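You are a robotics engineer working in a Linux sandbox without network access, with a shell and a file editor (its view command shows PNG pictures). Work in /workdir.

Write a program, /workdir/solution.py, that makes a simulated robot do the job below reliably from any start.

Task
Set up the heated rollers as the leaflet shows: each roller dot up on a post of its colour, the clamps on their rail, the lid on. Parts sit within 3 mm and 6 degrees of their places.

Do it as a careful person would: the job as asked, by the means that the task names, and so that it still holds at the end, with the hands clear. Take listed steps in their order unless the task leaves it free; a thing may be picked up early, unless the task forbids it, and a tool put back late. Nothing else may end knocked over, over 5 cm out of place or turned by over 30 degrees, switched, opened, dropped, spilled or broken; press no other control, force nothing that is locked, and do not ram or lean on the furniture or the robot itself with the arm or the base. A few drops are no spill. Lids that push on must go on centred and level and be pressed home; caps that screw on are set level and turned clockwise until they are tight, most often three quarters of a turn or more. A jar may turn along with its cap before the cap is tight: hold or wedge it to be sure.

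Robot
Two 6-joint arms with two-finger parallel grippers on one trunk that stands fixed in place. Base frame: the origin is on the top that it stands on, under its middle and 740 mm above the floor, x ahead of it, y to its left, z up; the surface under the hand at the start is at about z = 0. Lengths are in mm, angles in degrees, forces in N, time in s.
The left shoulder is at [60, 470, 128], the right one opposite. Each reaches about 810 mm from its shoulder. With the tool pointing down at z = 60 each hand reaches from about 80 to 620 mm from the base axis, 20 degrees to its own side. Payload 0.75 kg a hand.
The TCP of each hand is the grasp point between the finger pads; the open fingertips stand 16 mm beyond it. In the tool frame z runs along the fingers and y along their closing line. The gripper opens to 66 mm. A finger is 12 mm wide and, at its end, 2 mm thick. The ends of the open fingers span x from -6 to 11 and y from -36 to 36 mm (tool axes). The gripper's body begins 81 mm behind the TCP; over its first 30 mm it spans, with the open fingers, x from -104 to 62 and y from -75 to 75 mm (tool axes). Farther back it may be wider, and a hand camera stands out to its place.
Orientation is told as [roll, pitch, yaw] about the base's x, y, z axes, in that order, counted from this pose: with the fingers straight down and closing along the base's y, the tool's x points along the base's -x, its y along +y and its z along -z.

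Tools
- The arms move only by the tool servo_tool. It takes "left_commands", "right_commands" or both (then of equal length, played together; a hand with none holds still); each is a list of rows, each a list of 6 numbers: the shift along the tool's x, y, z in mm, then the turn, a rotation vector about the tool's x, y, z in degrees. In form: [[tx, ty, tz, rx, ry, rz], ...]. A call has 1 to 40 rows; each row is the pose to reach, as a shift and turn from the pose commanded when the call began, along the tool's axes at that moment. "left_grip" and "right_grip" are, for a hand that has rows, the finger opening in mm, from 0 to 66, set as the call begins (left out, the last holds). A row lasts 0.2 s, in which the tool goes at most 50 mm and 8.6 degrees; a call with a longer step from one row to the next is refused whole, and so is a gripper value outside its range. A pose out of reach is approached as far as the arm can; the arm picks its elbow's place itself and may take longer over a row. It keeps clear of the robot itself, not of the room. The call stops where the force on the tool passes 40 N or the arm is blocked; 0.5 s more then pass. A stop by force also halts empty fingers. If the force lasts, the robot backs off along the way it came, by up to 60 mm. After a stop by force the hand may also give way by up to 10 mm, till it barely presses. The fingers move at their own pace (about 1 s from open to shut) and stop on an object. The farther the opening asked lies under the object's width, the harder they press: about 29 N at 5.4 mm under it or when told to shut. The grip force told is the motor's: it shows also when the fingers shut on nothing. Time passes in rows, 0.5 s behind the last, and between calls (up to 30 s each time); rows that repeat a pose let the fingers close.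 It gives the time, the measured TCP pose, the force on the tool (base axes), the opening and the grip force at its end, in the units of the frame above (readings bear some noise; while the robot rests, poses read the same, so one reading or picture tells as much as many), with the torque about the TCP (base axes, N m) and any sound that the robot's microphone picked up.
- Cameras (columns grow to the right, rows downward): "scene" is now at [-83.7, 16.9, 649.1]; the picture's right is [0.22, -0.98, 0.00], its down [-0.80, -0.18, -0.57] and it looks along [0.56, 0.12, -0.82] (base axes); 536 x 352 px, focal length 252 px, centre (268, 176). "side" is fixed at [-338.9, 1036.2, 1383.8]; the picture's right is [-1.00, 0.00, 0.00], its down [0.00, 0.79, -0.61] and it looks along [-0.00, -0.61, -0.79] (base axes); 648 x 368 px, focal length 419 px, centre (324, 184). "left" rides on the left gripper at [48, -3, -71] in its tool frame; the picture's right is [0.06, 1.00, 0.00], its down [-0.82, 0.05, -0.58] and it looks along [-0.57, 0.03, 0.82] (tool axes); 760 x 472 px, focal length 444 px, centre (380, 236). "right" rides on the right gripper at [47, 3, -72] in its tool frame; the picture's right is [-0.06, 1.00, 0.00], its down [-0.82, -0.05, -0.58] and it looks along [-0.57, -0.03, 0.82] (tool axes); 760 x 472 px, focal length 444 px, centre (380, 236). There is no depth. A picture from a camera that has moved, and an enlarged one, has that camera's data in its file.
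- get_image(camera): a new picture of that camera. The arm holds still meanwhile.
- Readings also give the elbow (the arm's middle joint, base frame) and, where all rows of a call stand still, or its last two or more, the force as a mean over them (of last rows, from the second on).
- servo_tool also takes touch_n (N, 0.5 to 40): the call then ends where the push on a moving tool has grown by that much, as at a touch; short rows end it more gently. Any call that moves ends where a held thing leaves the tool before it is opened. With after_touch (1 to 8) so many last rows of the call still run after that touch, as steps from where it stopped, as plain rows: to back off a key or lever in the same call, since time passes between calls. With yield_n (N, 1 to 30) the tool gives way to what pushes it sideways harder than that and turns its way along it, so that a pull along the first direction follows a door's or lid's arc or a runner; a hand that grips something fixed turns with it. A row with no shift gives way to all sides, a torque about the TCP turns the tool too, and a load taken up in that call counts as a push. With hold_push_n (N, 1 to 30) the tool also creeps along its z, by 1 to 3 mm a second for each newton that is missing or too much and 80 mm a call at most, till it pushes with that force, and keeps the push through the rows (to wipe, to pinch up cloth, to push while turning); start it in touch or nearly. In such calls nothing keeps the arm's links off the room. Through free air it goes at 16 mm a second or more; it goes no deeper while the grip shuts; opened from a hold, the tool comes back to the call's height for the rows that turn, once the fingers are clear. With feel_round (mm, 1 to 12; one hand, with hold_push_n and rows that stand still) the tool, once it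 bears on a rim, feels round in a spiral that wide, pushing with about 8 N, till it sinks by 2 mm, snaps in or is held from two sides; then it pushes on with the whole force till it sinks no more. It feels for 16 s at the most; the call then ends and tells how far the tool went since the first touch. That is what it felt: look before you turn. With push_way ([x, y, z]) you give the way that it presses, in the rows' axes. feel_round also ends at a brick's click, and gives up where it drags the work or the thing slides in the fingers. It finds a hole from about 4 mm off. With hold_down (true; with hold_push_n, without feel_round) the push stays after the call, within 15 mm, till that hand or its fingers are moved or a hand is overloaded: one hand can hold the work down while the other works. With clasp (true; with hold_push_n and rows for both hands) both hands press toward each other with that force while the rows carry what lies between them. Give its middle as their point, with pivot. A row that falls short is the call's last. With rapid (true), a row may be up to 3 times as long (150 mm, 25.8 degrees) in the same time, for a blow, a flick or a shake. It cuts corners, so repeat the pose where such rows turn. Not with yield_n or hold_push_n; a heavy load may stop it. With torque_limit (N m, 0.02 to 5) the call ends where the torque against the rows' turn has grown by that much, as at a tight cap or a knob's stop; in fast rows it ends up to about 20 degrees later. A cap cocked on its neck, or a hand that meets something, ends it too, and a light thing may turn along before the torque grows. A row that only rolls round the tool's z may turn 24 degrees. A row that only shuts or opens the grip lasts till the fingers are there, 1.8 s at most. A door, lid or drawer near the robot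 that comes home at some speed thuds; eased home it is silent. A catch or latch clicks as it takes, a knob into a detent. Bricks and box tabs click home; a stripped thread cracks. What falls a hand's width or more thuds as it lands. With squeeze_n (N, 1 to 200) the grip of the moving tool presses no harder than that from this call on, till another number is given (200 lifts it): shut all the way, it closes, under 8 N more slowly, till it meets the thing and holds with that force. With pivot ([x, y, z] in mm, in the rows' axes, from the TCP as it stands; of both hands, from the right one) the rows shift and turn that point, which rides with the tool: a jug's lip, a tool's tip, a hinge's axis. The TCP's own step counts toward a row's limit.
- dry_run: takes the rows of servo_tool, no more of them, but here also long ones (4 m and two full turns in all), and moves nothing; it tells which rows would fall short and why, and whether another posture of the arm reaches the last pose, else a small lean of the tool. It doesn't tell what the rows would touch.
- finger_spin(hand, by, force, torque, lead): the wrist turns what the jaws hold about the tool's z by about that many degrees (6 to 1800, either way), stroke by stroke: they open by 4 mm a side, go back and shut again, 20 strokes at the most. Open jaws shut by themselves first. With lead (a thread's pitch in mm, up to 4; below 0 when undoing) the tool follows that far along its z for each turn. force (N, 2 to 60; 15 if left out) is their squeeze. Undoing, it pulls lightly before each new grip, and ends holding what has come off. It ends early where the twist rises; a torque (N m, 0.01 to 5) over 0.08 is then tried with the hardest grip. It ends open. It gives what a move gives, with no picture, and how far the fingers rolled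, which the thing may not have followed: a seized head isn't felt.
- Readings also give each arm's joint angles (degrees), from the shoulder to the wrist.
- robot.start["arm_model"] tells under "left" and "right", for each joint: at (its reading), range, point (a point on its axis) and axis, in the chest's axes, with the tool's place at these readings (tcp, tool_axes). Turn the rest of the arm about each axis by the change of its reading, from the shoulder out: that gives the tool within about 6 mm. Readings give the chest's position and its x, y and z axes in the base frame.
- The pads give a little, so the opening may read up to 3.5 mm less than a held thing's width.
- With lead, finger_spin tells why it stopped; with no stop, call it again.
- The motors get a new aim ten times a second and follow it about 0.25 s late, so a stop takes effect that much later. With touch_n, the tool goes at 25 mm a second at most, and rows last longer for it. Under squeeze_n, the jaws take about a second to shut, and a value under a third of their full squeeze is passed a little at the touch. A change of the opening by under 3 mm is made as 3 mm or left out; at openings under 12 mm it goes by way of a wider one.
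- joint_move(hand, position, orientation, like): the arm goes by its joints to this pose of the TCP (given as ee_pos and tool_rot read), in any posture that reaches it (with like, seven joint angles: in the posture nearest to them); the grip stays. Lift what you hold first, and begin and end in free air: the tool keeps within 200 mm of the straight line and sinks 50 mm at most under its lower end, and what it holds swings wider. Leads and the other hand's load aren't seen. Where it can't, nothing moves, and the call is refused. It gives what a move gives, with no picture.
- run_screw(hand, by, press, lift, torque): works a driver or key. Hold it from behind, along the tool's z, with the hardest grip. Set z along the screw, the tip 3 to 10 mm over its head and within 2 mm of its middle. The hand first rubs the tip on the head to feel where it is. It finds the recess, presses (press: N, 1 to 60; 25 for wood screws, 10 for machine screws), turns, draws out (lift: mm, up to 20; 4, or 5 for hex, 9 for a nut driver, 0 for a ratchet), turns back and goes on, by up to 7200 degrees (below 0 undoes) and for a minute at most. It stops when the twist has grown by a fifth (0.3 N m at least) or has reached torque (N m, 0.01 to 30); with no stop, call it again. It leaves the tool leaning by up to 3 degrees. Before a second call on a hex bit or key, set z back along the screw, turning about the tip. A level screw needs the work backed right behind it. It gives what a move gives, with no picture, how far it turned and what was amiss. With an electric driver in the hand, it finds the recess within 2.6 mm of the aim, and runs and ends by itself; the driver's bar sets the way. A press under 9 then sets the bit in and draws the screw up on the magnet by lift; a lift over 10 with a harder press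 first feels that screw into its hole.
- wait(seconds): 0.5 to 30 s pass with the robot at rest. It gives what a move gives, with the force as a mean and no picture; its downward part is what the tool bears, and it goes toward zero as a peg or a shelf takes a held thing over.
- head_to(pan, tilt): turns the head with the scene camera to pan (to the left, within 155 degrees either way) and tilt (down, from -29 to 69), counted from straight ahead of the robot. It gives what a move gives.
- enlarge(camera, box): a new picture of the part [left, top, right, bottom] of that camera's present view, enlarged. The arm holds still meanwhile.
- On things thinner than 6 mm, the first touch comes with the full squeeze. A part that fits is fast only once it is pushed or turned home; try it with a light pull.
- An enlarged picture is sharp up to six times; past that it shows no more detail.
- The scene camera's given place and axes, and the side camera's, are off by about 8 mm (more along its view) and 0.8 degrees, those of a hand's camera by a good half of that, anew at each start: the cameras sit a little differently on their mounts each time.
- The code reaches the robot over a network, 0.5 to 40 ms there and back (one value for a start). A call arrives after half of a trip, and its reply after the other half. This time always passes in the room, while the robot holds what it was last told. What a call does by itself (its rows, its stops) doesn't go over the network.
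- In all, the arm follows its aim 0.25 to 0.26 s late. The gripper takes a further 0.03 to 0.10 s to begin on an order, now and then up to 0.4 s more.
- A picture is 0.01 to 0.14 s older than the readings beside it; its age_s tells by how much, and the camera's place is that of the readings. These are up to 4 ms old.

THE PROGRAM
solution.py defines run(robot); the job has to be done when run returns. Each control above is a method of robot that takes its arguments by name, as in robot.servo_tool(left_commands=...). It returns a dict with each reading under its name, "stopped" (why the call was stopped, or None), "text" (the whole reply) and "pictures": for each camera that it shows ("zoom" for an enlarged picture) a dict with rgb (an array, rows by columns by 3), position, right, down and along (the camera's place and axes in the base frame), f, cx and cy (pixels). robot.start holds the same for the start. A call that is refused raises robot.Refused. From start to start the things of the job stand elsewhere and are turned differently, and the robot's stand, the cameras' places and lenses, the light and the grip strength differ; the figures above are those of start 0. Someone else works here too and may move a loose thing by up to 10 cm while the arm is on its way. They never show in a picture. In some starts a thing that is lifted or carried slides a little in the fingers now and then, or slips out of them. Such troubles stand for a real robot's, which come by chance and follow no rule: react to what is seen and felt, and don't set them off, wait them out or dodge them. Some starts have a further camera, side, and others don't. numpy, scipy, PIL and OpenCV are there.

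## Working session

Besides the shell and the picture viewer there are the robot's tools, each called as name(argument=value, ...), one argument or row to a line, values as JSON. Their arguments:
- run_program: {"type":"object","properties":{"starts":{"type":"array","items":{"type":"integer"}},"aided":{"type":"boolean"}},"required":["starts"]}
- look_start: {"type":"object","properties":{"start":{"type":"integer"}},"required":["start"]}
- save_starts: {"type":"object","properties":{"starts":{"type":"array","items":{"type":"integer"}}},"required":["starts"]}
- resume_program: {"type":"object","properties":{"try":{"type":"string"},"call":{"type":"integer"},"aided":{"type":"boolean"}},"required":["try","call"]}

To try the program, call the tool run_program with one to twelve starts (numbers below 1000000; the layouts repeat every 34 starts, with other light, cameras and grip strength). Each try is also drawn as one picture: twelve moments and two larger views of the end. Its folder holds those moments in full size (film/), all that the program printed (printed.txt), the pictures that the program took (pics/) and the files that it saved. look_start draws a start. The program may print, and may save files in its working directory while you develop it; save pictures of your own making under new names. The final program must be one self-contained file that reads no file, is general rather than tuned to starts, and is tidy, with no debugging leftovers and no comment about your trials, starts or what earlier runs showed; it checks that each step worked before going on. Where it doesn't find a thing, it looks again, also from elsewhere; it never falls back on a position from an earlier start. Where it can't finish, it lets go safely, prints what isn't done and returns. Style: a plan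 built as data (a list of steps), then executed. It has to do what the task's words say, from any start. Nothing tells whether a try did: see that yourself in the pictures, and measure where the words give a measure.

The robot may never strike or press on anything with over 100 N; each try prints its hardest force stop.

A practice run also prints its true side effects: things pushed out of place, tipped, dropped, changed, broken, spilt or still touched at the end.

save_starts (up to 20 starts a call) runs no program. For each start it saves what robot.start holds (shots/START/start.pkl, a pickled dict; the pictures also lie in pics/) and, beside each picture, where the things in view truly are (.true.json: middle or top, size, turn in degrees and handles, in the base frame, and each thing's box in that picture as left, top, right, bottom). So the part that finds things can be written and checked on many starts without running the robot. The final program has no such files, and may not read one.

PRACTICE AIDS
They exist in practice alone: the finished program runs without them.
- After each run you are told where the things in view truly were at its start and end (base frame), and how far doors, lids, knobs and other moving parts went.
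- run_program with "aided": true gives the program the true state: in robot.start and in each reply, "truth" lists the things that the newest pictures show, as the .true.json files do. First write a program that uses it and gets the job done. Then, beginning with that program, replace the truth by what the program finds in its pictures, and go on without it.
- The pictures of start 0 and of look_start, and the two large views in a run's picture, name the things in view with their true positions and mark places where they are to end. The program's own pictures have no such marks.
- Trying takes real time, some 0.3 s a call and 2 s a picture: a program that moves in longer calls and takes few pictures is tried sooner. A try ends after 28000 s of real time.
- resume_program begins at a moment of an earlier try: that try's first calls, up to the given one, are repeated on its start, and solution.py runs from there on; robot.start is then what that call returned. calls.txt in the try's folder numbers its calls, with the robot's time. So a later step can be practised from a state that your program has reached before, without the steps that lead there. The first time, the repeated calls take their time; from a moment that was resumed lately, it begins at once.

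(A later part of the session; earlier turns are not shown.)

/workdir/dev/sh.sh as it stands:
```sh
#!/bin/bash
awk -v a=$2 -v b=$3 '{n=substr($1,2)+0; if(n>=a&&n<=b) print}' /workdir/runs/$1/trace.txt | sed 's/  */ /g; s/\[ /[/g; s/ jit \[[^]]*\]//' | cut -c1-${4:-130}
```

run_program(
  starts=[36,34,35,40,41,44,46,49,50,51,53,70],
)

```text
start 36: the program ran to its end; ended at 700 s after 438 calls; force stops 0; side effects: none; picture: runs/029_start36/film.png
truly, at the start (base frame, mm): roller heater middle [328.0, 108.0, 47.0], turned -81.0 degrees; large purple hair roller middle [281.0, -185.0, 35.0], turned 90.0 degrees; large purple hair roller middle [397.0, -235.0, 35.0], turned 90.0 degrees; large purple hair roller middle [339.0, -285.0, 35.0], turned 90.0 degrees; large purple hair roller middle [455.0, -335.0, 35.0], turned 90.0 degrees; medium pink hair roller middle [455.0, -185.0, 35.0], turned 90.0 degrees; medium pink hair roller middle [339.0, -235.0, 35.0], turned 90.0 degrees; medium pink hair roller middle [397.0, -285.0, 35.0], turned 90.0 degrees; medium pink hair roller middle [114.0, -209.0, 31.0], turned -132.0 degrees; small teal hair roller middle [339.0, -185.0, 35.0], turned 90.0 degrees; small teal hair roller middle [455.0, -235.0, 35.0], turned 90.0 degrees; small teal hair roller middle [182.0, -413.0, 31.0], turned -147.0 degrees; small teal hair roller middle [397.0, -335.0, 35.0], turned 90.0 degrees; small teal hair roller middle [397.0, -185.0, 35.0], turned 90.0 degrees; yellow roller clamp middle [196.0, -246.0, 19.0], turned 106.0 degrees; yellow roller clamp middle [339.0, -383.0, 23.0], turned -15.0 degrees
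truly, at the end (base frame, mm): roller heater middle [275.0, 105.0, 47.0], turned -82.0 degrees; large purple hair roller middle [304.0, 216.0, 79.0], turned 84.0 degrees; large purple hair roller middle [326.0, 58.0, 79.0], turned 112.0 degrees; large purple hair roller middle [318.0, 111.0, 79.0], turned 112.0 degrees; large purple hair roller middle [311.0, 164.0, 79.0], turned 175.0 degrees; medium pink hair roller middle [270.0, 158.0, 79.0], turned 127.0 degrees; medium pink hair roller middle [277.0, 105.0, 79.0], turned 98.0 degrees; medium pink hair roller middle [284.0, 53.0, 79.0], turned 115.0 degrees; medium pink hair roller middle [263.0, 210.0, 79.0], turned -33.0 degrees; small teal hair roller middle [233.0, 127.0, 79.0], turned 113.0 degrees; small teal hair roller middle [228.0, 167.0, 79.0], turned 99.0 degrees; small teal hair roller middle [245.0, 43.0, 79.0], turned 11.0 degrees; small teal hair roller middle [240.0, 85.0, 79.0], turned 128.0 degrees; small teal hair roller middle [222.0, 209.0, 79.0], turned 158.0 degrees; yellow roller clamp middle [337.0, 4.0, 67.0], turned -82.0 degrees; yellow roller clamp middle [245.0, -8.0, 67.0], turned -82.0 degrees
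[32] the heater does not show where it was
[438] The rollers, the clamps and the lid are in place.
[438] calls 438 sim 700 real 675

start 34: the program ran to its end; ended at 963 s after 572 calls; force stops 0; side effects: none; picture: runs/029_start34/film.png
truly, at the start (base frame, mm): roller heater middle [329.0, 140.0, 47.0], turned 89.0 degrees; large purple hair roller middle [281.0, -185.0, 35.0], turned 90.0 degrees; large purple hair roller middle [397.0, -235.0, 35.0], turned 90.0 degrees; large purple hair roller middle [339.0, -285.0, 35.0], turned 90.0 degrees; large purple hair roller middle [455.0, -335.0, 35.0], turned 90.0 degrees; medium pink hair roller middle [455.0, -185.0, 35.0], turned 90.0 degrees; medium pink hair roller middle [339.0, -235.0, 35.0], turned 90.0 degrees; medium pink hair roller middle [397.0, -285.0, 35.0], turned 90.0 degrees; medium pink hair roller middle [128.0, -263.0, 31.0], turned 52.0 degrees; small teal hair roller middle [339.0, -185.0, 35.0], turned 90.0 degrees; small teal hair roller middle [455.0, -235.0, 35.0], turned 90.0 degrees; small teal hair roller middle [133.0, -325.0, 31.0], turned -175.0 degrees; small teal hair roller middle [397.0, -335.0, 35.0], turned 90.0 degrees; small teal hair roller middle [397.0, -185.0, 35.0], turned 90.0 degrees; yellow roller clamp middle [191.0, -275.0, 19.0], turned -62.0 degrees; yellow roller clamp middle [339.0, -383.0, 23.0], turned -15.0 degrees
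truly, at the end (base frame, mm): roller heater middle [329.0, 140.0, 47.0], turned 89.0 degrees; large purple hair roller middle [285.0, 140.0, 79.0], turned 88.0 degrees; large purple hair roller middle [285.0, 194.0, 79.0], turned 142.0 degrees; large purple hair roller middle [283.0, 35.0, 79.0], turned 135.0 degrees; large purple hair roller middle [283.0, 87.0, 79.0], turned 149.0 degrees; medium pink hair roller middle [327.0, 192.0, 79.0], turned 153.0 degrees; medium pink hair roller middle [325.0, 34.0, 79.0], turned 58.0 degrees; medium pink hair roller middle [326.0, 140.0, 79.0], turned -178.0 degrees; medium pink hair roller middle [325.0, 86.0, 79.0], turned -174.0 degrees; small teal hair roller middle [365.0, 29.0, 79.0], turned 56.0 degrees; small teal hair roller middle [365.0, 71.0, 79.0], turned 135.0 degrees; small teal hair roller middle [367.0, 196.0, 79.0], turned -56.0 degrees; small teal hair roller middle [367.0, 155.0, 79.0], turned -147.0 degrees; small teal hair roller middle [367.0, 113.0, 79.0], turned 149.0 degrees; yellow roller clamp middle [377.0, 248.0, 67.0], turned 89.0 degrees; yellow roller clamp middle [345.0, 248.0, 67.0], turned 89.0 degrees
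[572] The rollers, the clamps and the lid are in place.
[572] calls 572 sim 963 real 845

start 35: the program ran to its end; ended at 708 s after 436 calls; force stops 0; side effects: none; picture: runs/029_start35/film.png
truly, at the start (base frame, mm): roller heater middle [285.0, 93.0, 47.0], turned -21.0 degrees; large purple hair roller middle [281.0, -185.0, 35.0], turned 90.0 degrees; large purple hair roller middle [397.0, -235.0, 35.0], turned 90.0 degrees; large purple hair roller middle [339.0, -285.0, 35.0], turned 90.0 degrees; large purple hair roller middle [455.0, -335.0, 35.0], turned 90.0 degrees; medium pink hair roller middle [455.0, -185.0, 35.0], turned 90.0 degrees; medium pink hair roller middle [339.0, -235.0, 35.0], turned 90.0 degrees; medium pink hair roller middle [397.0, -285.0, 35.0], turned 90.0 degrees; medium pink hair roller middle [120.0, -346.0, 31.0], turned -145.0 degrees; small teal hair roller middle [339.0, -185.0, 35.0], turned 90.0 degrees; small teal hair roller middle [455.0, -235.0, 35.0], turned 90.0 degrees; small teal hair roller middle [267.0, -229.0, 35.0], turned 84.0 degrees; small teal hair roller middle [397.0, -335.0, 35.0], turned 90.0 degrees; small teal hair roller middle [397.0, -185.0, 35.0], turned 90.0 degrees; yellow roller clamp middle [74.0, -248.0, 19.0], turned 66.0 degrees; yellow roller clamp middle [339.0, -383.0, 23.0], turned -15.0 degrees
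truly, at the end (base frame, mm): roller heater middle [286.0, 93.0, 47.0], turned -21.0 degrees; large purple hair roller middle [252.0, 154.0, 79.0], turned 99.0 degrees; large purple hair roller middle [301.0, 135.0, 79.0], turned -64.0 degrees; large purple hair roller middle [351.0, 115.0, 79.0], turned -114.0 degrees; large purple hair roller middle [203.0, 172.0, 79.0], turned 127.0 degrees; medium pink hair roller middle [188.0, 133.0, 79.0], turned 156.0 degrees; medium pink hair roller middle [237.0, 114.0, 79.0], turned 111.0 degrees; medium pink hair roller middle [286.0, 95.0, 79.0], turned 129.0 degrees; medium pink hair roller middle [336.0, 76.0, 79.0], turned 0.0 degrees; small teal hair roller middle [169.0, 98.0, 79.0], turned 127.0 degrees; small teal hair roller middle [208.0, 83.0, 79.0], turned 145.0 degrees; small teal hair roller middle [286.0, 52.0, 79.0], turned 108.0 degrees; small teal hair roller middle [325.0, 37.0, 79.0], turned 146.0 degrees; small teal hair roller middle [247.0, 68.0, 79.0], turned 113.0 degrees; yellow roller clamp middle [403.0, 98.0, 67.0], turned 159.0 degrees; yellow roller clamp middle [371.0, 11.0, 67.0], turned -21.0 degrees
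[314] the clamp part has turned in the fingers
[436] The rollers, the clamps and the lid are in place.
[436] calls 436 sim 708 real 677

start 40: the program ran to its end; ended at 597 s after 421 calls; force stops 0; side effects: none; picture: runs/029_start40/film.png
truly, at the start (base frame, mm): roller heater middle [318.0, -9.0, 47.0], turned 175.0 degrees; large purple hair roller middle [281.0, -185.0, 35.0], turned 90.0 degrees; large purple hair roller middle [397.0, -235.0, 35.0], turned 90.0 degrees; large purple hair roller middle [339.0, -285.0, 35.0], turned 90.0 degrees; large purple hair roller middle [455.0, -335.0, 35.0], turned 90.0 degrees; medium pink hair roller middle [455.0, -185.0, 35.0], turned 90.0 degrees; medium pink hair roller middle [339.0, -235.0, 35.0], turned 90.0 degrees; medium pink hair roller middle [397.0, -285.0, 35.0], turned 90.0 degrees; medium pink hair roller middle [183.0, -249.0, 31.0], turned -159.0 degrees; small teal hair roller middle [339.0, -185.0, 35.0], turned 90.0 degrees; small teal hair roller middle [455.0, -235.0, 35.0], turned 90.0 degrees; small teal hair roller middle [278.0, -248.0, 35.0], turned 31.0 degrees; small teal hair roller middle [397.0, -335.0, 35.0], turned 90.0 degrees; small teal hair roller middle [397.0, -185.0, 35.0], turned 90.0 degrees; yellow roller clamp middle [203.0, -364.0, 19.0], turned -83.0 degrees; yellow roller clamp middle [339.0, -383.0, 23.0], turned -15.0 degrees
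truly, at the end (base frame, mm): roller heater middle [318.0, -9.0, 47.0], turned 175.0 degrees; large purple hair roller middle [367.0, -57.0, 79.0], turned 72.0 degrees; large purple hair roller middle [314.0, -53.0, 79.0], turned 82.0 degrees; large purple hair roller middle [420.0, -62.0, 79.0], turned 116.0 degrees; large purple hair roller middle [261.0, -49.0, 79.0], turned 149.0 degrees; medium pink hair roller middle [318.0, -11.0, 79.0], turned 132.0 degrees; medium pink hair roller middle [423.0, -20.0, 79.0], turned 115.0 degrees; medium pink hair roller middle [371.0, -15.0, 79.0], turned 131.0 degrees; medium pink hair roller middle [264.0, -7.0, 79.0], turned -104.0 degrees; small teal hair roller middle [389.0, 23.0, 79.0], turned 95.0 degrees; small teal hair roller middle [430.0, 20.0, 79.0], turned 130.0 degrees; small teal hair roller middle [305.0, 30.0, 79.0], turned 57.0 degrees; small teal hair roller middle [264.0, 34.0, 79.0], turned 130.0 degrees; small teal hair roller middle [347.0, 27.0, 79.0], turned 82.0 degrees; yellow roller clamp middle [206.0, -47.0, 67.0], turned -5.0 degrees; yellow roller clamp middle [213.0, 45.0, 67.0], turned -5.0 degrees
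[421] The rollers, the clamps and the lid are in place.
[421] calls 421 sim 597 real 561

start 41: the program ran to its end; ended at 963 s after 581 calls; force stops 0; side effects: none; picture: runs/029_start41/film.png
truly, at the start (base frame, mm): roller heater middle [354.0, 116.0, 47.0], turned 36.0 degrees; large purple hair roller middle [282.0, -181.0, 35.0], turned 90.0 degrees; large purple hair roller middle [397.0, -231.0, 35.0], turned 90.0 degrees; large purple hair roller middle [339.0, -281.0, 35.0], turned 90.0 degrees; large purple hair roller middle [455.0, -332.0, 35.0], turned 90.0 degrees; medium pink hair roller middle [456.0, -182.0, 35.0], turned 90.0 degrees; medium pink hair roller middle [339.0, -231.0, 35.0], turned 90.0 degrees; medium pink hair roller middle [397.0, -281.0, 35.0], turned 90.0 degrees; medium pink hair roller middle [192.0, -280.0, 31.0], turned 124.0 degrees; small teal hair roller middle [340.0, -181.0, 35.0], turned 90.0 degrees; small teal hair roller middle [455.0, -232.0, 35.0], turned 90.0 degrees; small teal hair roller middle [201.0, -224.0, 31.0], turned -137.0 degrees; small teal hair roller middle [397.0, -331.0, 35.0], turned 90.0 degrees; small teal hair roller middle [398.0, -181.0, 35.0], turned 90.0 degrees; yellow roller clamp middle [251.0, -253.0, 21.0], turned -4.0 degrees; yellow roller clamp middle [338.0, -379.0, 23.0], turned -15.0 degrees
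truly, at the end (base frame, mm): roller heater middle [354.0, 116.0, 47.0], turned 36.0 degrees; large purple hair roller middle [286.0, 121.0, 79.0], turned 65.0 degrees; large purple hair roller middle [328.0, 152.0, 79.0], turned -176.0 degrees; large purple hair roller middle [372.0, 182.0, 79.0], turned 139.0 degrees; large purple hair roller middle [243.0, 89.0, 79.0], turned 154.0 degrees; medium pink hair roller middle [310.0, 87.0, 79.0], turned 108.0 degrees; medium pink hair roller middle [267.0, 56.0, 79.0], turned 120.0 degrees; medium pink hair roller middle [353.0, 117.0, 79.0], turned 157.0 degrees; medium pink hair roller middle [396.0, 148.0, 79.0], turned 178.0 degrees; small teal hair roller middle [355.0, 70.0, 79.0], turned 82.0 degrees; small teal hair roller middle [321.0, 46.0, 79.0], turned 122.0 degrees; small teal hair roller middle [389.0, 94.0, 79.0], turned 34.0 degrees; small teal hair roller middle [422.0, 119.0, 79.0], turned 157.0 degrees; small teal hair roller middle [287.0, 20.0, 79.0], turned 105.0 degrees; yellow roller clamp middle [451.0, 167.0, 67.0], turned 36.0 degrees; yellow roller clamp middle [415.0, 218.0, 67.0], turned 36.0 degrees
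[581] The rollers, the clamps and the lid are in place.
[581] calls 581 sim 963 real 853

start 44: the program ran to its end; ended at 813 s after 529 calls; force stops 0; side effects: none; picture: runs/029_start44/film.png
truly, at the start (base frame, mm): roller heater middle [318.0, 55.0, 47.0], turned 30.0 degrees; large purple hair roller middle [281.0, -185.0, 35.0], turned 90.0 degrees; large purple hair roller middle [397.0, -235.0, 35.0], turned 90.0 degrees; large purple hair roller middle [339.0, -285.0, 35.0], turned 90.0 degrees; large purple hair roller middle [455.0, -335.0, 35.0], turned 90.0 degrees; medium pink hair roller middle [455.0, -185.0, 35.0], turned 90.0 degrees; medium pink hair roller middle [339.0, -235.0, 35.0], turned 90.0 degrees; medium pink hair roller middle [397.0, -285.0, 35.0], turned 90.0 degrees; medium pink hair roller middle [191.0, -383.0, 31.0], turned -82.0 degrees; small teal hair roller middle [339.0, -185.0, 35.0], turned 90.0 degrees; small teal hair roller middle [455.0, -235.0, 35.0], turned 90.0 degrees; small teal hair roller middle [282.0, -240.0, 35.0], turned -67.0 degrees; small teal hair roller middle [397.0, -335.0, 35.0], turned 90.0 degrees; small teal hair roller middle [397.0, -185.0, 35.0], turned 90.0 degrees; yellow roller clamp middle [201.0, -232.0, 19.0], turned -122.0 degrees; yellow roller clamp middle [339.0, -383.0, 23.0], turned -15.0 degrees
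truly, at the end (base frame, mm): roller heater middle [318.0, 55.0, 47.0], turned 30.0 degrees; large purple hair roller middle [251.0, 66.0, 79.0], turned 107.0 degrees; large purple hair roller middle [342.0, 120.0, 79.0], turned -106.0 degrees; large purple hair roller middle [296.0, 93.0, 79.0], turned 93.0 degrees; large purple hair roller middle [205.0, 40.0, 79.0], turned 149.0 degrees; medium pink hair roller middle [318.0, 57.0, 79.0], turned 120.0 degrees; medium pink hair roller middle [272.0, 30.0, 79.0], turned 112.0 degrees; medium pink hair roller middle [226.0, 4.0, 79.0], turned 151.0 degrees; medium pink hair roller middle [363.0, 84.0, 79.0], turned 142.0 degrees; small teal hair roller middle [279.0, -13.0, 79.0], turned 103.0 degrees; small teal hair roller middle [315.0, 9.0, 79.0], turned 129.0 degrees; small teal hair roller middle [387.0, 51.0, 79.0], turned -96.0 degrees; small teal hair roller middle [351.0, 30.0, 79.0], turned 112.0 degrees; small teal hair roller middle [243.0, -33.0, 79.0], turned 117.0 degrees; yellow roller clamp middle [389.0, 151.0, 67.0], turned -150.0 degrees; yellow roller clamp middle [435.0, 71.0, 67.0], turned 30.0 degrees
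[93] a purple part has slipped out of the fingers
[529] The rollers, the clamps and the lid are in place.
[529] calls 529 sim 813 real 728

start 46: the program ran to its end; ended at 872 s after 507 calls; force stops 0; side effects: none; picture: runs/029_start46/film.png
truly, at the start (base frame, mm): roller heater middle [298.0, 71.0, 47.0], turned -19.0 degrees; large purple hair roller middle [281.0, -185.0, 35.0], turned 90.0 degrees; large purple hair roller middle [397.0, -235.0, 35.0], turned 90.0 degrees; large purple hair roller middle [339.0, -285.0, 35.0], turned 90.0 degrees; large purple hair roller middle [455.0, -335.0, 35.0], turned 90.0 degrees; medium pink hair roller middle [455.0, -185.0, 35.0], turned 90.0 degrees; medium pink hair roller middle [339.0, -235.0, 35.0], turned 90.0 degrees; medium pink hair roller middle [397.0, -285.0, 35.0], turned 90.0 degrees; medium pink hair roller middle [137.0, -345.0, 31.0], turned 177.0 degrees; small teal hair roller middle [339.0, -185.0, 35.0], turned 90.0 degrees; small teal hair roller middle [455.0, -235.0, 35.0], turned 90.0 degrees; small teal hair roller middle [283.0, -386.0, 35.0], turned -17.0 degrees; small teal hair roller middle [397.0, -335.0, 35.0], turned 90.0 degrees; small teal hair roller middle [397.0, -185.0, 35.0], turned 90.0 degrees; yellow roller clamp middle [99.0, -237.0, 19.0], turned -177.0 degrees; yellow roller clamp middle [339.0, -383.0, 23.0], turned -15.0 degrees
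truly, at the end (base frame, mm): roller heater middle [298.0, 71.0, 47.0], turned -19.0 degrees; large purple hair roller middle [312.0, 112.0, 79.0], turned 133.0 degrees; large purple hair roller middle [362.0, 96.0, 79.0], turned 162.0 degrees; large purple hair roller middle [262.0, 130.0, 79.0], turned 131.0 degrees; large purple hair roller middle [212.0, 147.0, 79.0], turned 146.0 degrees; medium pink hair roller middle [248.0, 90.0, 79.0], turned 115.0 degrees; medium pink hair roller middle [198.0, 107.0, 79.0], turned 115.0 degrees; medium pink hair roller middle [298.0, 73.0, 79.0], turned 131.0 degrees; medium pink hair roller middle [348.0, 55.0, 79.0], turned -51.0 degrees; small teal hair roller middle [221.0, 57.0, 79.0], turned 107.0 degrees; small teal hair roller middle [181.0, 71.0, 79.0], turned 134.0 degrees; small teal hair roller middle [339.0, 16.0, 79.0], turned 26.0 degrees; small teal hair roller middle [299.0, 30.0, 79.0], turned 147.0 degrees; small teal hair roller middle [260.0, 44.0, 79.0], turned 110.0 degrees; yellow roller clamp middle [416.0, 78.0, 67.0], turned -19.0 degrees; yellow roller clamp middle [386.0, -9.0, 67.0], turned -19.0 degrees
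[393] the clamp part does not go in
[427] a clamp part has gone from before the fingers
[507] The rollers, the clamps and the lid are in place.
[507] calls 507 sim 872 real 961

start 49: the program ran to its end; ended at 890 s after 574 calls; force stops 0; side effects: none; picture: runs/029_start49/film.png
truly, at the start (base frame, mm): roller heater middle [317.0, 50.0, 47.0], turned 98.0 degrees; large purple hair roller middle [281.0, -185.0, 35.0], turned 90.0 degrees; large purple hair roller middle [397.0, -235.0, 35.0], turned 90.0 degrees; large purple hair roller middle [339.0, -285.0, 35.0], turned 90.0 degrees; large purple hair roller middle [455.0, -335.0, 35.0], turned 90.0 degrees; medium pink hair roller middle [455.0, -185.0, 35.0], turned 90.0 degrees; medium pink hair roller middle [339.0, -235.0, 35.0], turned 90.0 degrees; medium pink hair roller middle [397.0, -285.0, 35.0], turned 90.0 degrees; medium pink hair roller middle [290.0, -234.0, 35.0], turned -21.0 degrees; small teal hair roller middle [339.0, -185.0, 35.0], turned 90.0 degrees; small teal hair roller middle [455.0, -235.0, 35.0], turned 90.0 degrees; small teal hair roller middle [190.0, -362.0, 10.0], turned 136.0 degrees; small teal hair roller middle [397.0, -335.0, 35.0], turned 90.0 degrees; small teal hair roller middle [397.0, -185.0, 35.0], turned 90.0 degrees; yellow roller clamp middle [271.0, -295.0, 23.0], turned -75.0 degrees; yellow roller clamp middle [339.0, -383.0, 23.0], turned -15.0 degrees
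truly, at the end (base frame, mm): roller heater middle [364.0, 88.0, 47.0], turned 99.0 degrees; large purple hair roller middle [320.0, 81.0, 79.0], turned 85.0 degrees; large purple hair roller middle [312.0, 134.0, 79.0], turned 98.0 degrees; large purple hair roller middle [336.0, -24.0, 79.0], turned 115.0 degrees; large purple hair roller middle [328.0, 29.0, 79.0], turned 141.0 degrees; medium pink hair roller middle [361.0, 88.0, 79.0], turned 110.0 degrees; medium pink hair roller middle [370.0, 35.0, 79.0], turned 84.0 degrees; medium pink hair roller middle [354.0, 140.0, 79.0], turned -167.0 degrees; medium pink hair roller middle [377.0, -17.0, 79.0], turned -30.0 degrees; small teal hair roller middle [417.0, -16.0, 79.0], turned 83.0 degrees; small teal hair roller middle [412.0, 26.0, 79.0], turned 144.0 degrees; small teal hair roller middle [392.0, 150.0, 79.0], turned 133.0 degrees; small teal hair roller middle [399.0, 108.0, 79.0], turned -130.0 degrees; small teal hair roller middle [405.0, 67.0, 79.0], turned 113.0 degrees; yellow roller clamp middle [393.0, 203.0, 67.0], turned 99.0 degrees; yellow roller clamp middle [363.0, 197.0, 67.0], turned 99.0 degrees
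[37] the heater does not show where it was
[574] The rollers, the clamps and the lid are in place.
[574] calls 574 sim 890 real 811

start 50: the program ran to its end; ended at 749 s after 480 calls; force stops 0; side effects: none; picture: runs/029_start50/film.png
truly, at the start (base frame, mm): roller heater middle [321.0, 47.0, 47.0], turned 51.0 degrees; large purple hair roller middle [281.0, -185.0, 35.0], turned 90.0 degrees; large purple hair roller middle [397.0, -235.0, 35.0], turned 90.0 degrees; large purple hair roller middle [339.0, -285.0, 35.0], turned 90.0 degrees; large purple hair roller middle [455.0, -335.0, 35.0], turned 90.0 degrees; medium pink hair roller middle [455.0, -185.0, 35.0], turned 90.0 degrees; medium pink hair roller middle [339.0, -235.0, 35.0], turned 90.0 degrees; medium pink hair roller middle [397.0, -285.0, 35.0], turned 90.0 degrees; medium pink hair roller middle [138.0, -288.0, 31.0], turned -74.0 degrees; small teal hair roller middle [339.0, -185.0, 35.0], turned 90.0 degrees; small teal hair roller middle [455.0, -235.0, 35.0], turned 90.0 degrees; small teal hair roller middle [217.0, -236.0, 31.0], turned -3.0 degrees; small teal hair roller middle [397.0, -335.0, 35.0], turned 90.0 degrees; small teal hair roller middle [397.0, -185.0, 35.0], turned 90.0 degrees; yellow roller clamp middle [281.0, -383.0, 23.0], turned 0.0 degrees; yellow roller clamp middle [339.0, -383.0, 23.0], turned -15.0 degrees
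truly, at the end (base frame, mm): roller heater middle [321.0, 47.0, 47.0], turned 51.0 degrees; large purple hair roller middle [254.0, 33.0, 79.0], turned 98.0 degrees; large purple hair roller middle [320.0, 116.0, 79.0], turned 66.0 degrees; large purple hair roller middle [287.0, 75.0, 79.0], turned 126.0 degrees; large purple hair roller middle [220.0, -8.0, 79.0], turned 142.0 degrees; medium pink hair roller middle [319.0, 48.0, 79.0], turned 140.0 degrees; medium pink hair roller middle [253.0, -34.0, 79.0], turned 141.0 degrees; medium pink hair roller middle [286.0, 7.0, 79.0], turned 156.0 degrees; medium pink hair roller middle [353.0, 89.0, 79.0], turned 126.0 degrees; small teal hair roller middle [386.0, 67.0, 79.0], turned 112.0 degrees; small teal hair roller middle [360.0, 34.0, 79.0], turned 128.0 degrees; small teal hair roller middle [307.0, -30.0, 79.0], turned 17.0 degrees; small teal hair roller middle [334.0, 2.0, 79.0], turned 142.0 degrees; small teal hair roller middle [281.0, -62.0, 79.0], turned 140.0 degrees; yellow roller clamp middle [402.0, 121.0, 67.0], turned 51.0 degrees; yellow roller clamp middle [425.0, 103.0, 67.0], turned 51.0 degrees
[480] The rollers, the clamps and the lid are in place.
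[480] calls 480 sim 749 real 650

start 51: the program ran to its end; ended at 694 s after 458 calls; force stops 0; side effects: none; picture: runs/029_start51/film.png
truly, at the start (base frame, mm): roller heater middle [343.0, 30.0, 47.0], turned -88.0 degrees; large purple hair roller middle [281.0, -185.0, 35.0], turned 90.0 degrees; large purple hair roller middle [397.0, -235.0, 35.0], turned 90.0 degrees; large purple hair roller middle [339.0, -285.0, 35.0], turned 90.0 degrees; large purple hair roller middle [455.0, -335.0, 35.0], turned 90.0 degrees; medium pink hair roller middle [455.0, -185.0, 35.0], turned 90.0 degrees; medium pink hair roller middle [339.0, -235.0, 35.0], turned 90.0 degrees; medium pink hair roller middle [397.0, -285.0, 35.0], turned 90.0 degrees; medium pink hair roller middle [151.0, -293.0, 31.0], turned -43.0 degrees; small teal hair roller middle [339.0, -185.0, 35.0], turned 90.0 degrees; small teal hair roller middle [455.0, -235.0, 35.0], turned 90.0 degrees; small teal hair roller middle [267.0, -261.0, 35.0], turned 134.0 degrees; small teal hair roller middle [397.0, -335.0, 35.0], turned 90.0 degrees; small teal hair roller middle [397.0, -185.0, 35.0], turned 90.0 degrees; yellow roller clamp middle [146.0, -199.0, 19.0], turned 44.0 degrees; yellow roller clamp middle [339.0, -383.0, 23.0], turned -15.0 degrees
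truly, at the end (base frame, mm): roller heater middle [344.0, 30.0, 47.0], turned -88.0 degrees; large purple hair roller middle [384.0, 137.0, 79.0], turned 137.0 degrees; large purple hair roller middle [390.0, -22.0, 79.0], turned 100.0 degrees; large purple hair roller middle [388.0, 31.0, 79.0], turned 123.0 degrees; large purple hair roller middle [385.0, 84.0, 79.0], turned 122.0 degrees; medium pink hair roller middle [343.0, 136.0, 79.0], turned 137.0 degrees; medium pink hair roller middle [346.0, 30.0, 79.0], turned 89.0 degrees; medium pink hair roller middle [344.0, 83.0, 79.0], turned 122.0 degrees; medium pink hair roller middle [347.0, -23.0, 79.0], turned 67.0 degrees; small teal hair roller middle [305.0, 55.0, 79.0], turned 104.0 degrees; small teal hair roller middle [302.0, 139.0, 79.0], turned 105.0 degrees; small teal hair roller middle [307.0, -28.0, 79.0], turned 134.0 degrees; small teal hair roller middle [306.0, 13.0, 79.0], turned 122.0 degrees; small teal hair roller middle [304.0, 97.0, 79.0], turned 87.0 degrees; yellow roller clamp middle [332.0, -79.0, 67.0], turned -88.0 degrees; yellow roller clamp middle [301.0, -81.0, 67.0], turned -89.0 degrees
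[458] The rollers, the clamps and the lid are in place.
[458] calls 458 sim 694 real 668

start 53: the program ran to its end; ended at 757 s after 499 calls; force stops 0; side effects: none; picture: runs/029_start53/film.png
truly, at the start (base frame, mm): roller heater middle [319.0, 23.0, 47.0], turned 28.0 degrees; large purple hair roller middle [281.0, -185.0, 35.0], turned 90.0 degrees; large purple hair roller middle [397.0, -235.0, 35.0], turned 90.0 degrees; large purple hair roller middle [339.0, -285.0, 35.0], turned 90.0 degrees; large purple hair roller middle [455.0, -335.0, 35.0], turned 90.0 degrees; medium pink hair roller middle [455.0, -185.0, 35.0], turned 90.0 degrees; medium pink hair roller middle [339.0, -235.0, 35.0], turned 90.0 degrees; medium pink hair roller middle [397.0, -285.0, 35.0], turned 90.0 degrees; medium pink hair roller middle [229.0, -205.0, 31.0], turned 26.0 degrees; small teal hair roller middle [339.0, -185.0, 35.0], turned 90.0 degrees; small teal hair roller middle [455.0, -235.0, 35.0], turned 90.0 degrees; small teal hair roller middle [260.0, -384.0, 35.0], turned 39.0 degrees; small teal hair roller middle [397.0, -335.0, 35.0], turned 90.0 degrees; small teal hair roller middle [397.0, -185.0, 35.0], turned 90.0 degrees; yellow roller clamp middle [195.0, -335.0, 19.0], turned -59.0 degrees; yellow roller clamp middle [339.0, -383.0, 23.0], turned -15.0 degrees
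truly, at the end (base frame, mm): roller heater middle [319.0, 23.0, 47.0], turned 28.0 degrees; large purple hair roller middle [205.0, 12.0, 79.0], turned 117.0 degrees; large purple hair roller middle [346.0, 87.0, 79.0], turned 148.0 degrees; large purple hair roller middle [252.0, 38.0, 79.0], turned 134.0 degrees; large purple hair roller middle [299.0, 62.0, 79.0], turned 132.0 degrees; medium pink hair roller middle [319.0, 25.0, 79.0], turned 134.0 degrees; medium pink hair roller middle [365.0, 50.0, 79.0], turned 118.0 degrees; medium pink hair roller middle [225.0, -25.0, 79.0], turned 152.0 degrees; medium pink hair roller middle [272.0, 0.0, 79.0], turned 53.0 degrees; small teal hair roller middle [240.0, -62.0, 79.0], turned 116.0 degrees; small teal hair roller middle [351.0, -3.0, 79.0], turned 135.0 degrees; small teal hair roller middle [388.0, 17.0, 79.0], turned 38.0 degrees; small teal hair roller middle [277.0, -43.0, 79.0], turned 131.0 degrees; small teal hair roller middle [314.0, -22.0, 79.0], turned 120.0 degrees; yellow roller clamp middle [395.0, 115.0, 67.0], turned 28.0 degrees; yellow roller clamp middle [437.0, 34.0, 67.0], turned 28.0 degrees
[499] The rollers, the clamps and the lid are in place.
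[499] calls 499 sim 757 real 668

start 70: the program ran to its end; ended at 860 s after 536 calls; force stops 0; side effects: none; picture: runs/029_start70/film.png
truly, at the start (base frame, mm): roller heater middle [328.0, 108.0, 47.0], turned -81.0 degrees; large purple hair roller middle [281.0, -185.0, 35.0], turned 90.0 degrees; large purple hair roller middle [397.0, -235.0, 35.0], turned 90.0 degrees; large purple hair roller middle [339.0, -285.0, 35.0], turned 90.0 degrees; large purple hair roller middle [455.0, -335.0, 35.0], turned 90.0 degrees; medium pink hair roller middle [455.0, -185.0, 35.0], turned 90.0 degrees; medium pink hair roller middle [339.0, -235.0, 35.0], turned 90.0 degrees; medium pink hair roller middle [397.0, -285.0, 35.0], turned 90.0 degrees; medium pink hair roller middle [114.0, -209.0, 31.0], turned -132.0 degrees; small teal hair roller middle [339.0, -185.0, 35.0], turned 90.0 degrees; small teal hair roller middle [455.0, -235.0, 35.0], turned 90.0 degrees; small teal hair roller middle [182.0, -413.0, 31.0], turned -147.0 degrees; small teal hair roller middle [397.0, -335.0, 35.0], turned 90.0 degrees; small teal hair roller middle [397.0, -185.0, 35.0], turned 90.0 degrees; yellow roller clamp middle [196.0, -246.0, 19.0], turned 106.0 degrees; yellow roller clamp middle [339.0, -383.0, 23.0], turned -15.0 degrees
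truly, at the end (base frame, mm): roller heater middle [328.0, 108.0, 47.0], turned -81.0 degrees; large purple hair roller middle [354.0, 219.0, 79.0], turned 160.0 degrees; large purple hair roller middle [380.0, 63.0, 79.0], turned 69.0 degrees; large purple hair roller middle [363.0, 166.0, 79.0], turned 143.0 degrees; large purple hair roller middle [371.0, 115.0, 79.0], turned 54.0 degrees; medium pink hair roller middle [329.0, 108.0, 79.0], turned 86.0 degrees; medium pink hair roller middle [321.0, 160.0, 79.0], turned 157.0 degrees; medium pink hair roller middle [338.0, 56.0, 79.0], turned 96.0 degrees; medium pink hair roller middle [313.0, 212.0, 79.0], turned -33.0 degrees; small teal hair roller middle [286.0, 127.0, 79.0], turned 113.0 degrees; small teal hair roller middle [279.0, 169.0, 79.0], turned 101.0 degrees; small teal hair roller middle [299.0, 46.0, 79.0], turned 11.0 degrees; small teal hair roller middle [293.0, 87.0, 79.0], turned 137.0 degrees; small teal hair roller middle [273.0, 210.0, 79.0], turned 158.0 degrees; yellow roller clamp middle [391.0, 7.0, 67.0], turned -81.0 degrees; yellow roller clamp middle [298.0, -8.0, 67.0], turned -81.0 degrees
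[498] the lid does not sit on the heater
[536] The rollers, the clamps and the lid are in place.
[536] calls 536 sim 860 real 825
```

```bash
cd /workdir && cat dev/l3.py | head -30; sh dev/sh.sh 029_start70 470 536 125 | grep -v "cover\|PATH"; grep -c LEANT runs/029*/trace.txt | grep -v ":0"
```

```text
# the lid checks of runs, cropped to the joint
from v import *
import re
ims=[]
for pat in sys.argv[1:]:
  for d in sorted(glob.glob('/workdir/runs/'+pat)):
    name=d.split('/')[-1]; r=Run(name)
    for n in [int(m) for m in re.findall(r'\[(\d+) \d+s\]\s+GAPES',open(d+'/trace.txt').read())][-2:]:
        v=r.view(n); h,w=v.rgb.shape[:2]; a=np.clip(v.rgb*1.25,0,255).astype(np.uint8)[:int(h*.55)]
        a=cv2.resize(a,(500,170),interpolation=cv2.INTER_AREA); cv2.putText(a,name[4:]+':%d'%n,(5,16),0,.5,(255,255,0),2); ims.append(a)
while len(ims)%4: ims.append(ims[0]*0)
save('g',grid(ims,4))
[470 751s] glide l z241 miss [-0.8 1.4 -1.9] rot [0.4 0.5 -0.1] F [-4. 0.5 -4.1]
[473 752s] fit lid agree 141 d [0.4 0.2 -1.3] [0.1 -0.3 0. ] at [416.3 442.4 184.4]
[473 752s] PUT ('lid', 0.0, 0.0) home [331.6 106.5 146.3] lean 0
[474 757s] travel l [331.6 106.5 241.3] lean 0 q [-54. 20. 60. 1. 100. 29.] miss [4.8 3.2 -0.7]
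[475 758s] glide l z223 miss [-1.7 -1.6 -1.7] rot [0. -0.1 -0.2] F [-4.4 4.7 -4.6]
[476 759s] glide l z198 miss [1.4 -2.4 -1.9] rot [0. -0.1 -0.1] F [3.6 -6.4 -0.9]
[477 761s] glide l z168 miss [0.8 -0.5 1.7] rot [0. -0.1 -0.1] F [3.9 -5.5 -1.6]
[478 765s] glide l z144 miss [9.1 3.2 7. ] rot [-0.8 -1.3 0.6] F [7.7 -4. 8.5]
[479 766s] glide l z145 miss [0. 0. 5.5] rot [-0.3 -0.3 -0.1] F [4. 1. 12.5]
[480 767s] relax [338.7 109.4 150.9] F [2.3 -2.3 5.9]
[481 768s] glide l z168 miss [-1.3 -0.4 -5.7] rot [1.1 0.3 -0.1] F [-3.3 4.3 -3.8]
[482 770s] glide l z168 miss [0.8 -0.6 -5.5] rot [0.5 0.3 -0.1] F [-0.2 -0.5 -3.8]
[483 771s] glide l z168 miss [-0.3 -1.1 -2.2] rot [-0.1 0.3 -0.1] F [1. -0.9 -4.4]
[484 775s] glide l z144 miss [9.5 1. 6.8] rot [-1.2 -0.9 0.5] F [8.7 -5. 6.9]
[485 776s] glide l z145 miss [-0.1 0.1 5.3] rot [-0.4 -0.8 0.1] F [4. 2.2 12. ]
[486 777s] relax [339.1 107.2 150.6] F [-0.4 2.3 1.6]
[487 778s] grip 37.6 -> 37.6 0.0
[488 780s] glide l z201 miss [-0.2 -1.3 -3.7] rot [0.3 0.3 -0.2] F [0. 0.3 -2.3]
[489 782s] travel l [290.2 325.2 142.7] lean 30 q [-15. -25. 136. -29. 57. 76.] miss [-2.3 -1.8 1.9]
[490 782s] GAPES False [4. 3. 2. 2. 2. 2.5 1.5 1.5 0. 0. 0. 0. 0. 0. 0. ] depth 0.12
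[491 786s] travel l [200. 99.6 154.9] lean 20 q [-80. 6. 100. 22. 71. -84.] miss [1.9 -2.5 -0.1]
[492 786s] GAPES True [6.5 6.5 6.5 6. 6. 6.5 6.5 6.5 6.5 6.5 6.5 6. 6.5 6.5 6.5] depth 0.25
[493 792s] glide l z169 miss [0.6 2. 0.9] rot [-0.2 -0.2 -0. ] F [-1. -0.3 1.9]
[494 794s] glide l z169 miss [-0.4 -0. -0.9] rot [0.3 0.1 -0.2] F [-0.3 1.7 0.2]
[496 795s] glide l z151 miss [-0.2 -0.6 1.3] rot [-0.2 -0.1 -0.2] F [0.3 -1.3 2.1]
[497 796s] grip 0 -> 13.6 33.4
[498 798s] glide l z241 miss [0.3 2. -0.9] rot [0.5 -0.4 -0.1] F [-2.9 4.8 -4.9]
[498 798s] TROUBLE the lid does not sit on the heater
[499 803s] travel l [418.8 439.4 241.1] lean 0 q [-6. -0. 88. 0. 92. 32.] miss [0.7 -2.7 -0.8]
[500 805s] glide l z123 miss [3.3 -0.4 3.8] rot [-0.1 -0.1 0.1] F [1.7 0.1 -0.3]
[501 806s] glide l z107 miss [-0.1 0.1 1.5] rot [-0. -0.2 0.1] F [0.4 -1.1 2.4]
[502 808s] grip 37.6 -> 37.6 0.0
[503 810s] glide l z188 miss [-0.4 0.3 3. ] rot [-0.2 -0.3 0.2] F [-0.5 -0.4 -1.9]
[512 813s] fit lid agree 126 d [-0.1 -1.5 -0.2] [0. 0. 0.6] at [420.9 443.5 52.3]
[512 813s] SURVEY H [331.3 108.9 -80.7] missing {} scene [2.8 3.1 -0.5 -0.2 -0.6 -0.1] [('lid', array([420.9, 443.5, -0.2]))]
[512 813s] PICK ('lid', 0.0, 0.0) l at [420.9 443.5 -0.2] lean 25 w 13.6
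[513 818s] travel l [180.3 307.3 159.4] lean 60 q [-98. -10. 136. 45. 97. -139.] miss [-2.8 2.5 -2.9]
[514 818s] look l marks 0 found 0 heater 0 res 0.0/0.0 H [331.3 108.9 -80.7]
[514 818s] fit lid agree 90 d [-1.7 -0.8 2.5] [0.2 -0. -0.4] at [419.2 442.7 54.8]
[514 818s] PICK ('lid', 0.0, 0.0) l at [419.2 442.8 2.3] lean 25 w 13.6
[515 827s] glide l z127 miss [2.9 -1.6 3.2] rot [-0.2 -0. -0.4] F [0. -0.9 1.2]
[516 828s] glide l z127 miss [-0. -0. -0.9] rot [-0.1 -0. 0.1] F [3.9 -0.4 0.4]
[518 830s] glide l z109 miss [-0.5 -0.2 1.5] rot [0.1 -0.1 0.1] F [0.2 -0.1 1.4]
[519 831s] grip 0 -> 13.6 33.3
[520 833s] glide l z243 miss [-2.6 0.3 -4.1] rot [0.1 0.7 -0.4] F [-0.4 0.4 -6. ]
[523 834s] fit lid agree 135 d [0.1 -0.4 -1.8] [0.1 -0.7 0.2] at [415.5 441.4 181.6]
[523 834s] PUT ('lid', 0.0, 0.0) home [331.3 108.5 148.1] lean 25
[524 839s] travel l [331.3 108.5 243.1] lean 25 q [-48. 4. 86. -12. 69. 36.] miss [5.7 0.6 0.8]
[525 840s] glide l z225 miss [1.1 0.2 -0.4] rot [-0.1 0.1 -0.1] F [-3.5 3.5 -4.7]
[526 842s] glide l z200 miss [0.3 0.6 2.3] rot [0.1 -0.4 -0.1] F [-0.2 -1.1 -0.5]
[527 843s] glide l z170 miss [1. -0.3 0.9] rot [0. -0.2 0.1] F [-0.3 -1. 0.3]
[528 847s] glide l z146 miss [1.8 0.3 4.4] rot [-0.6 -0.2 0.2] F [1.6 0.5 4.5]
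[529 848s] relax [331.2 108.4 150. ] F [-0.9 1.7 1.5]
[530 849s] grip 37.6 -> 37.6 0.0
[531 851s] glide l z200 miss [0.6 0.3 0.2] rot [0. -0.3 0. ] F [0.5 0.7 -2.7]
[532 853s] travel l [290.2 325.2 142.7] lean 30 q [-14. -25. 136. -31. 56. 78.] miss [1.7 -0.9 -0.3]
[533 853s] GAPES False [0. 0. 0. 0. 0. 0. 0. 0. 0. 0. 0. 0. 0. 0. 0.] depth 0.04
[534 857s] travel l [200. 99.6 154.9] lean 20 q [-80. 5. 100. 22. 72. -84.] miss [-4.4 -0.1 1.1]
[535 857s] GAPES False [0. 0. 0. 0. 0. 0. 0. 0. 0. 0. 0. 0. 0. 0. 0.] depth 0.05
```

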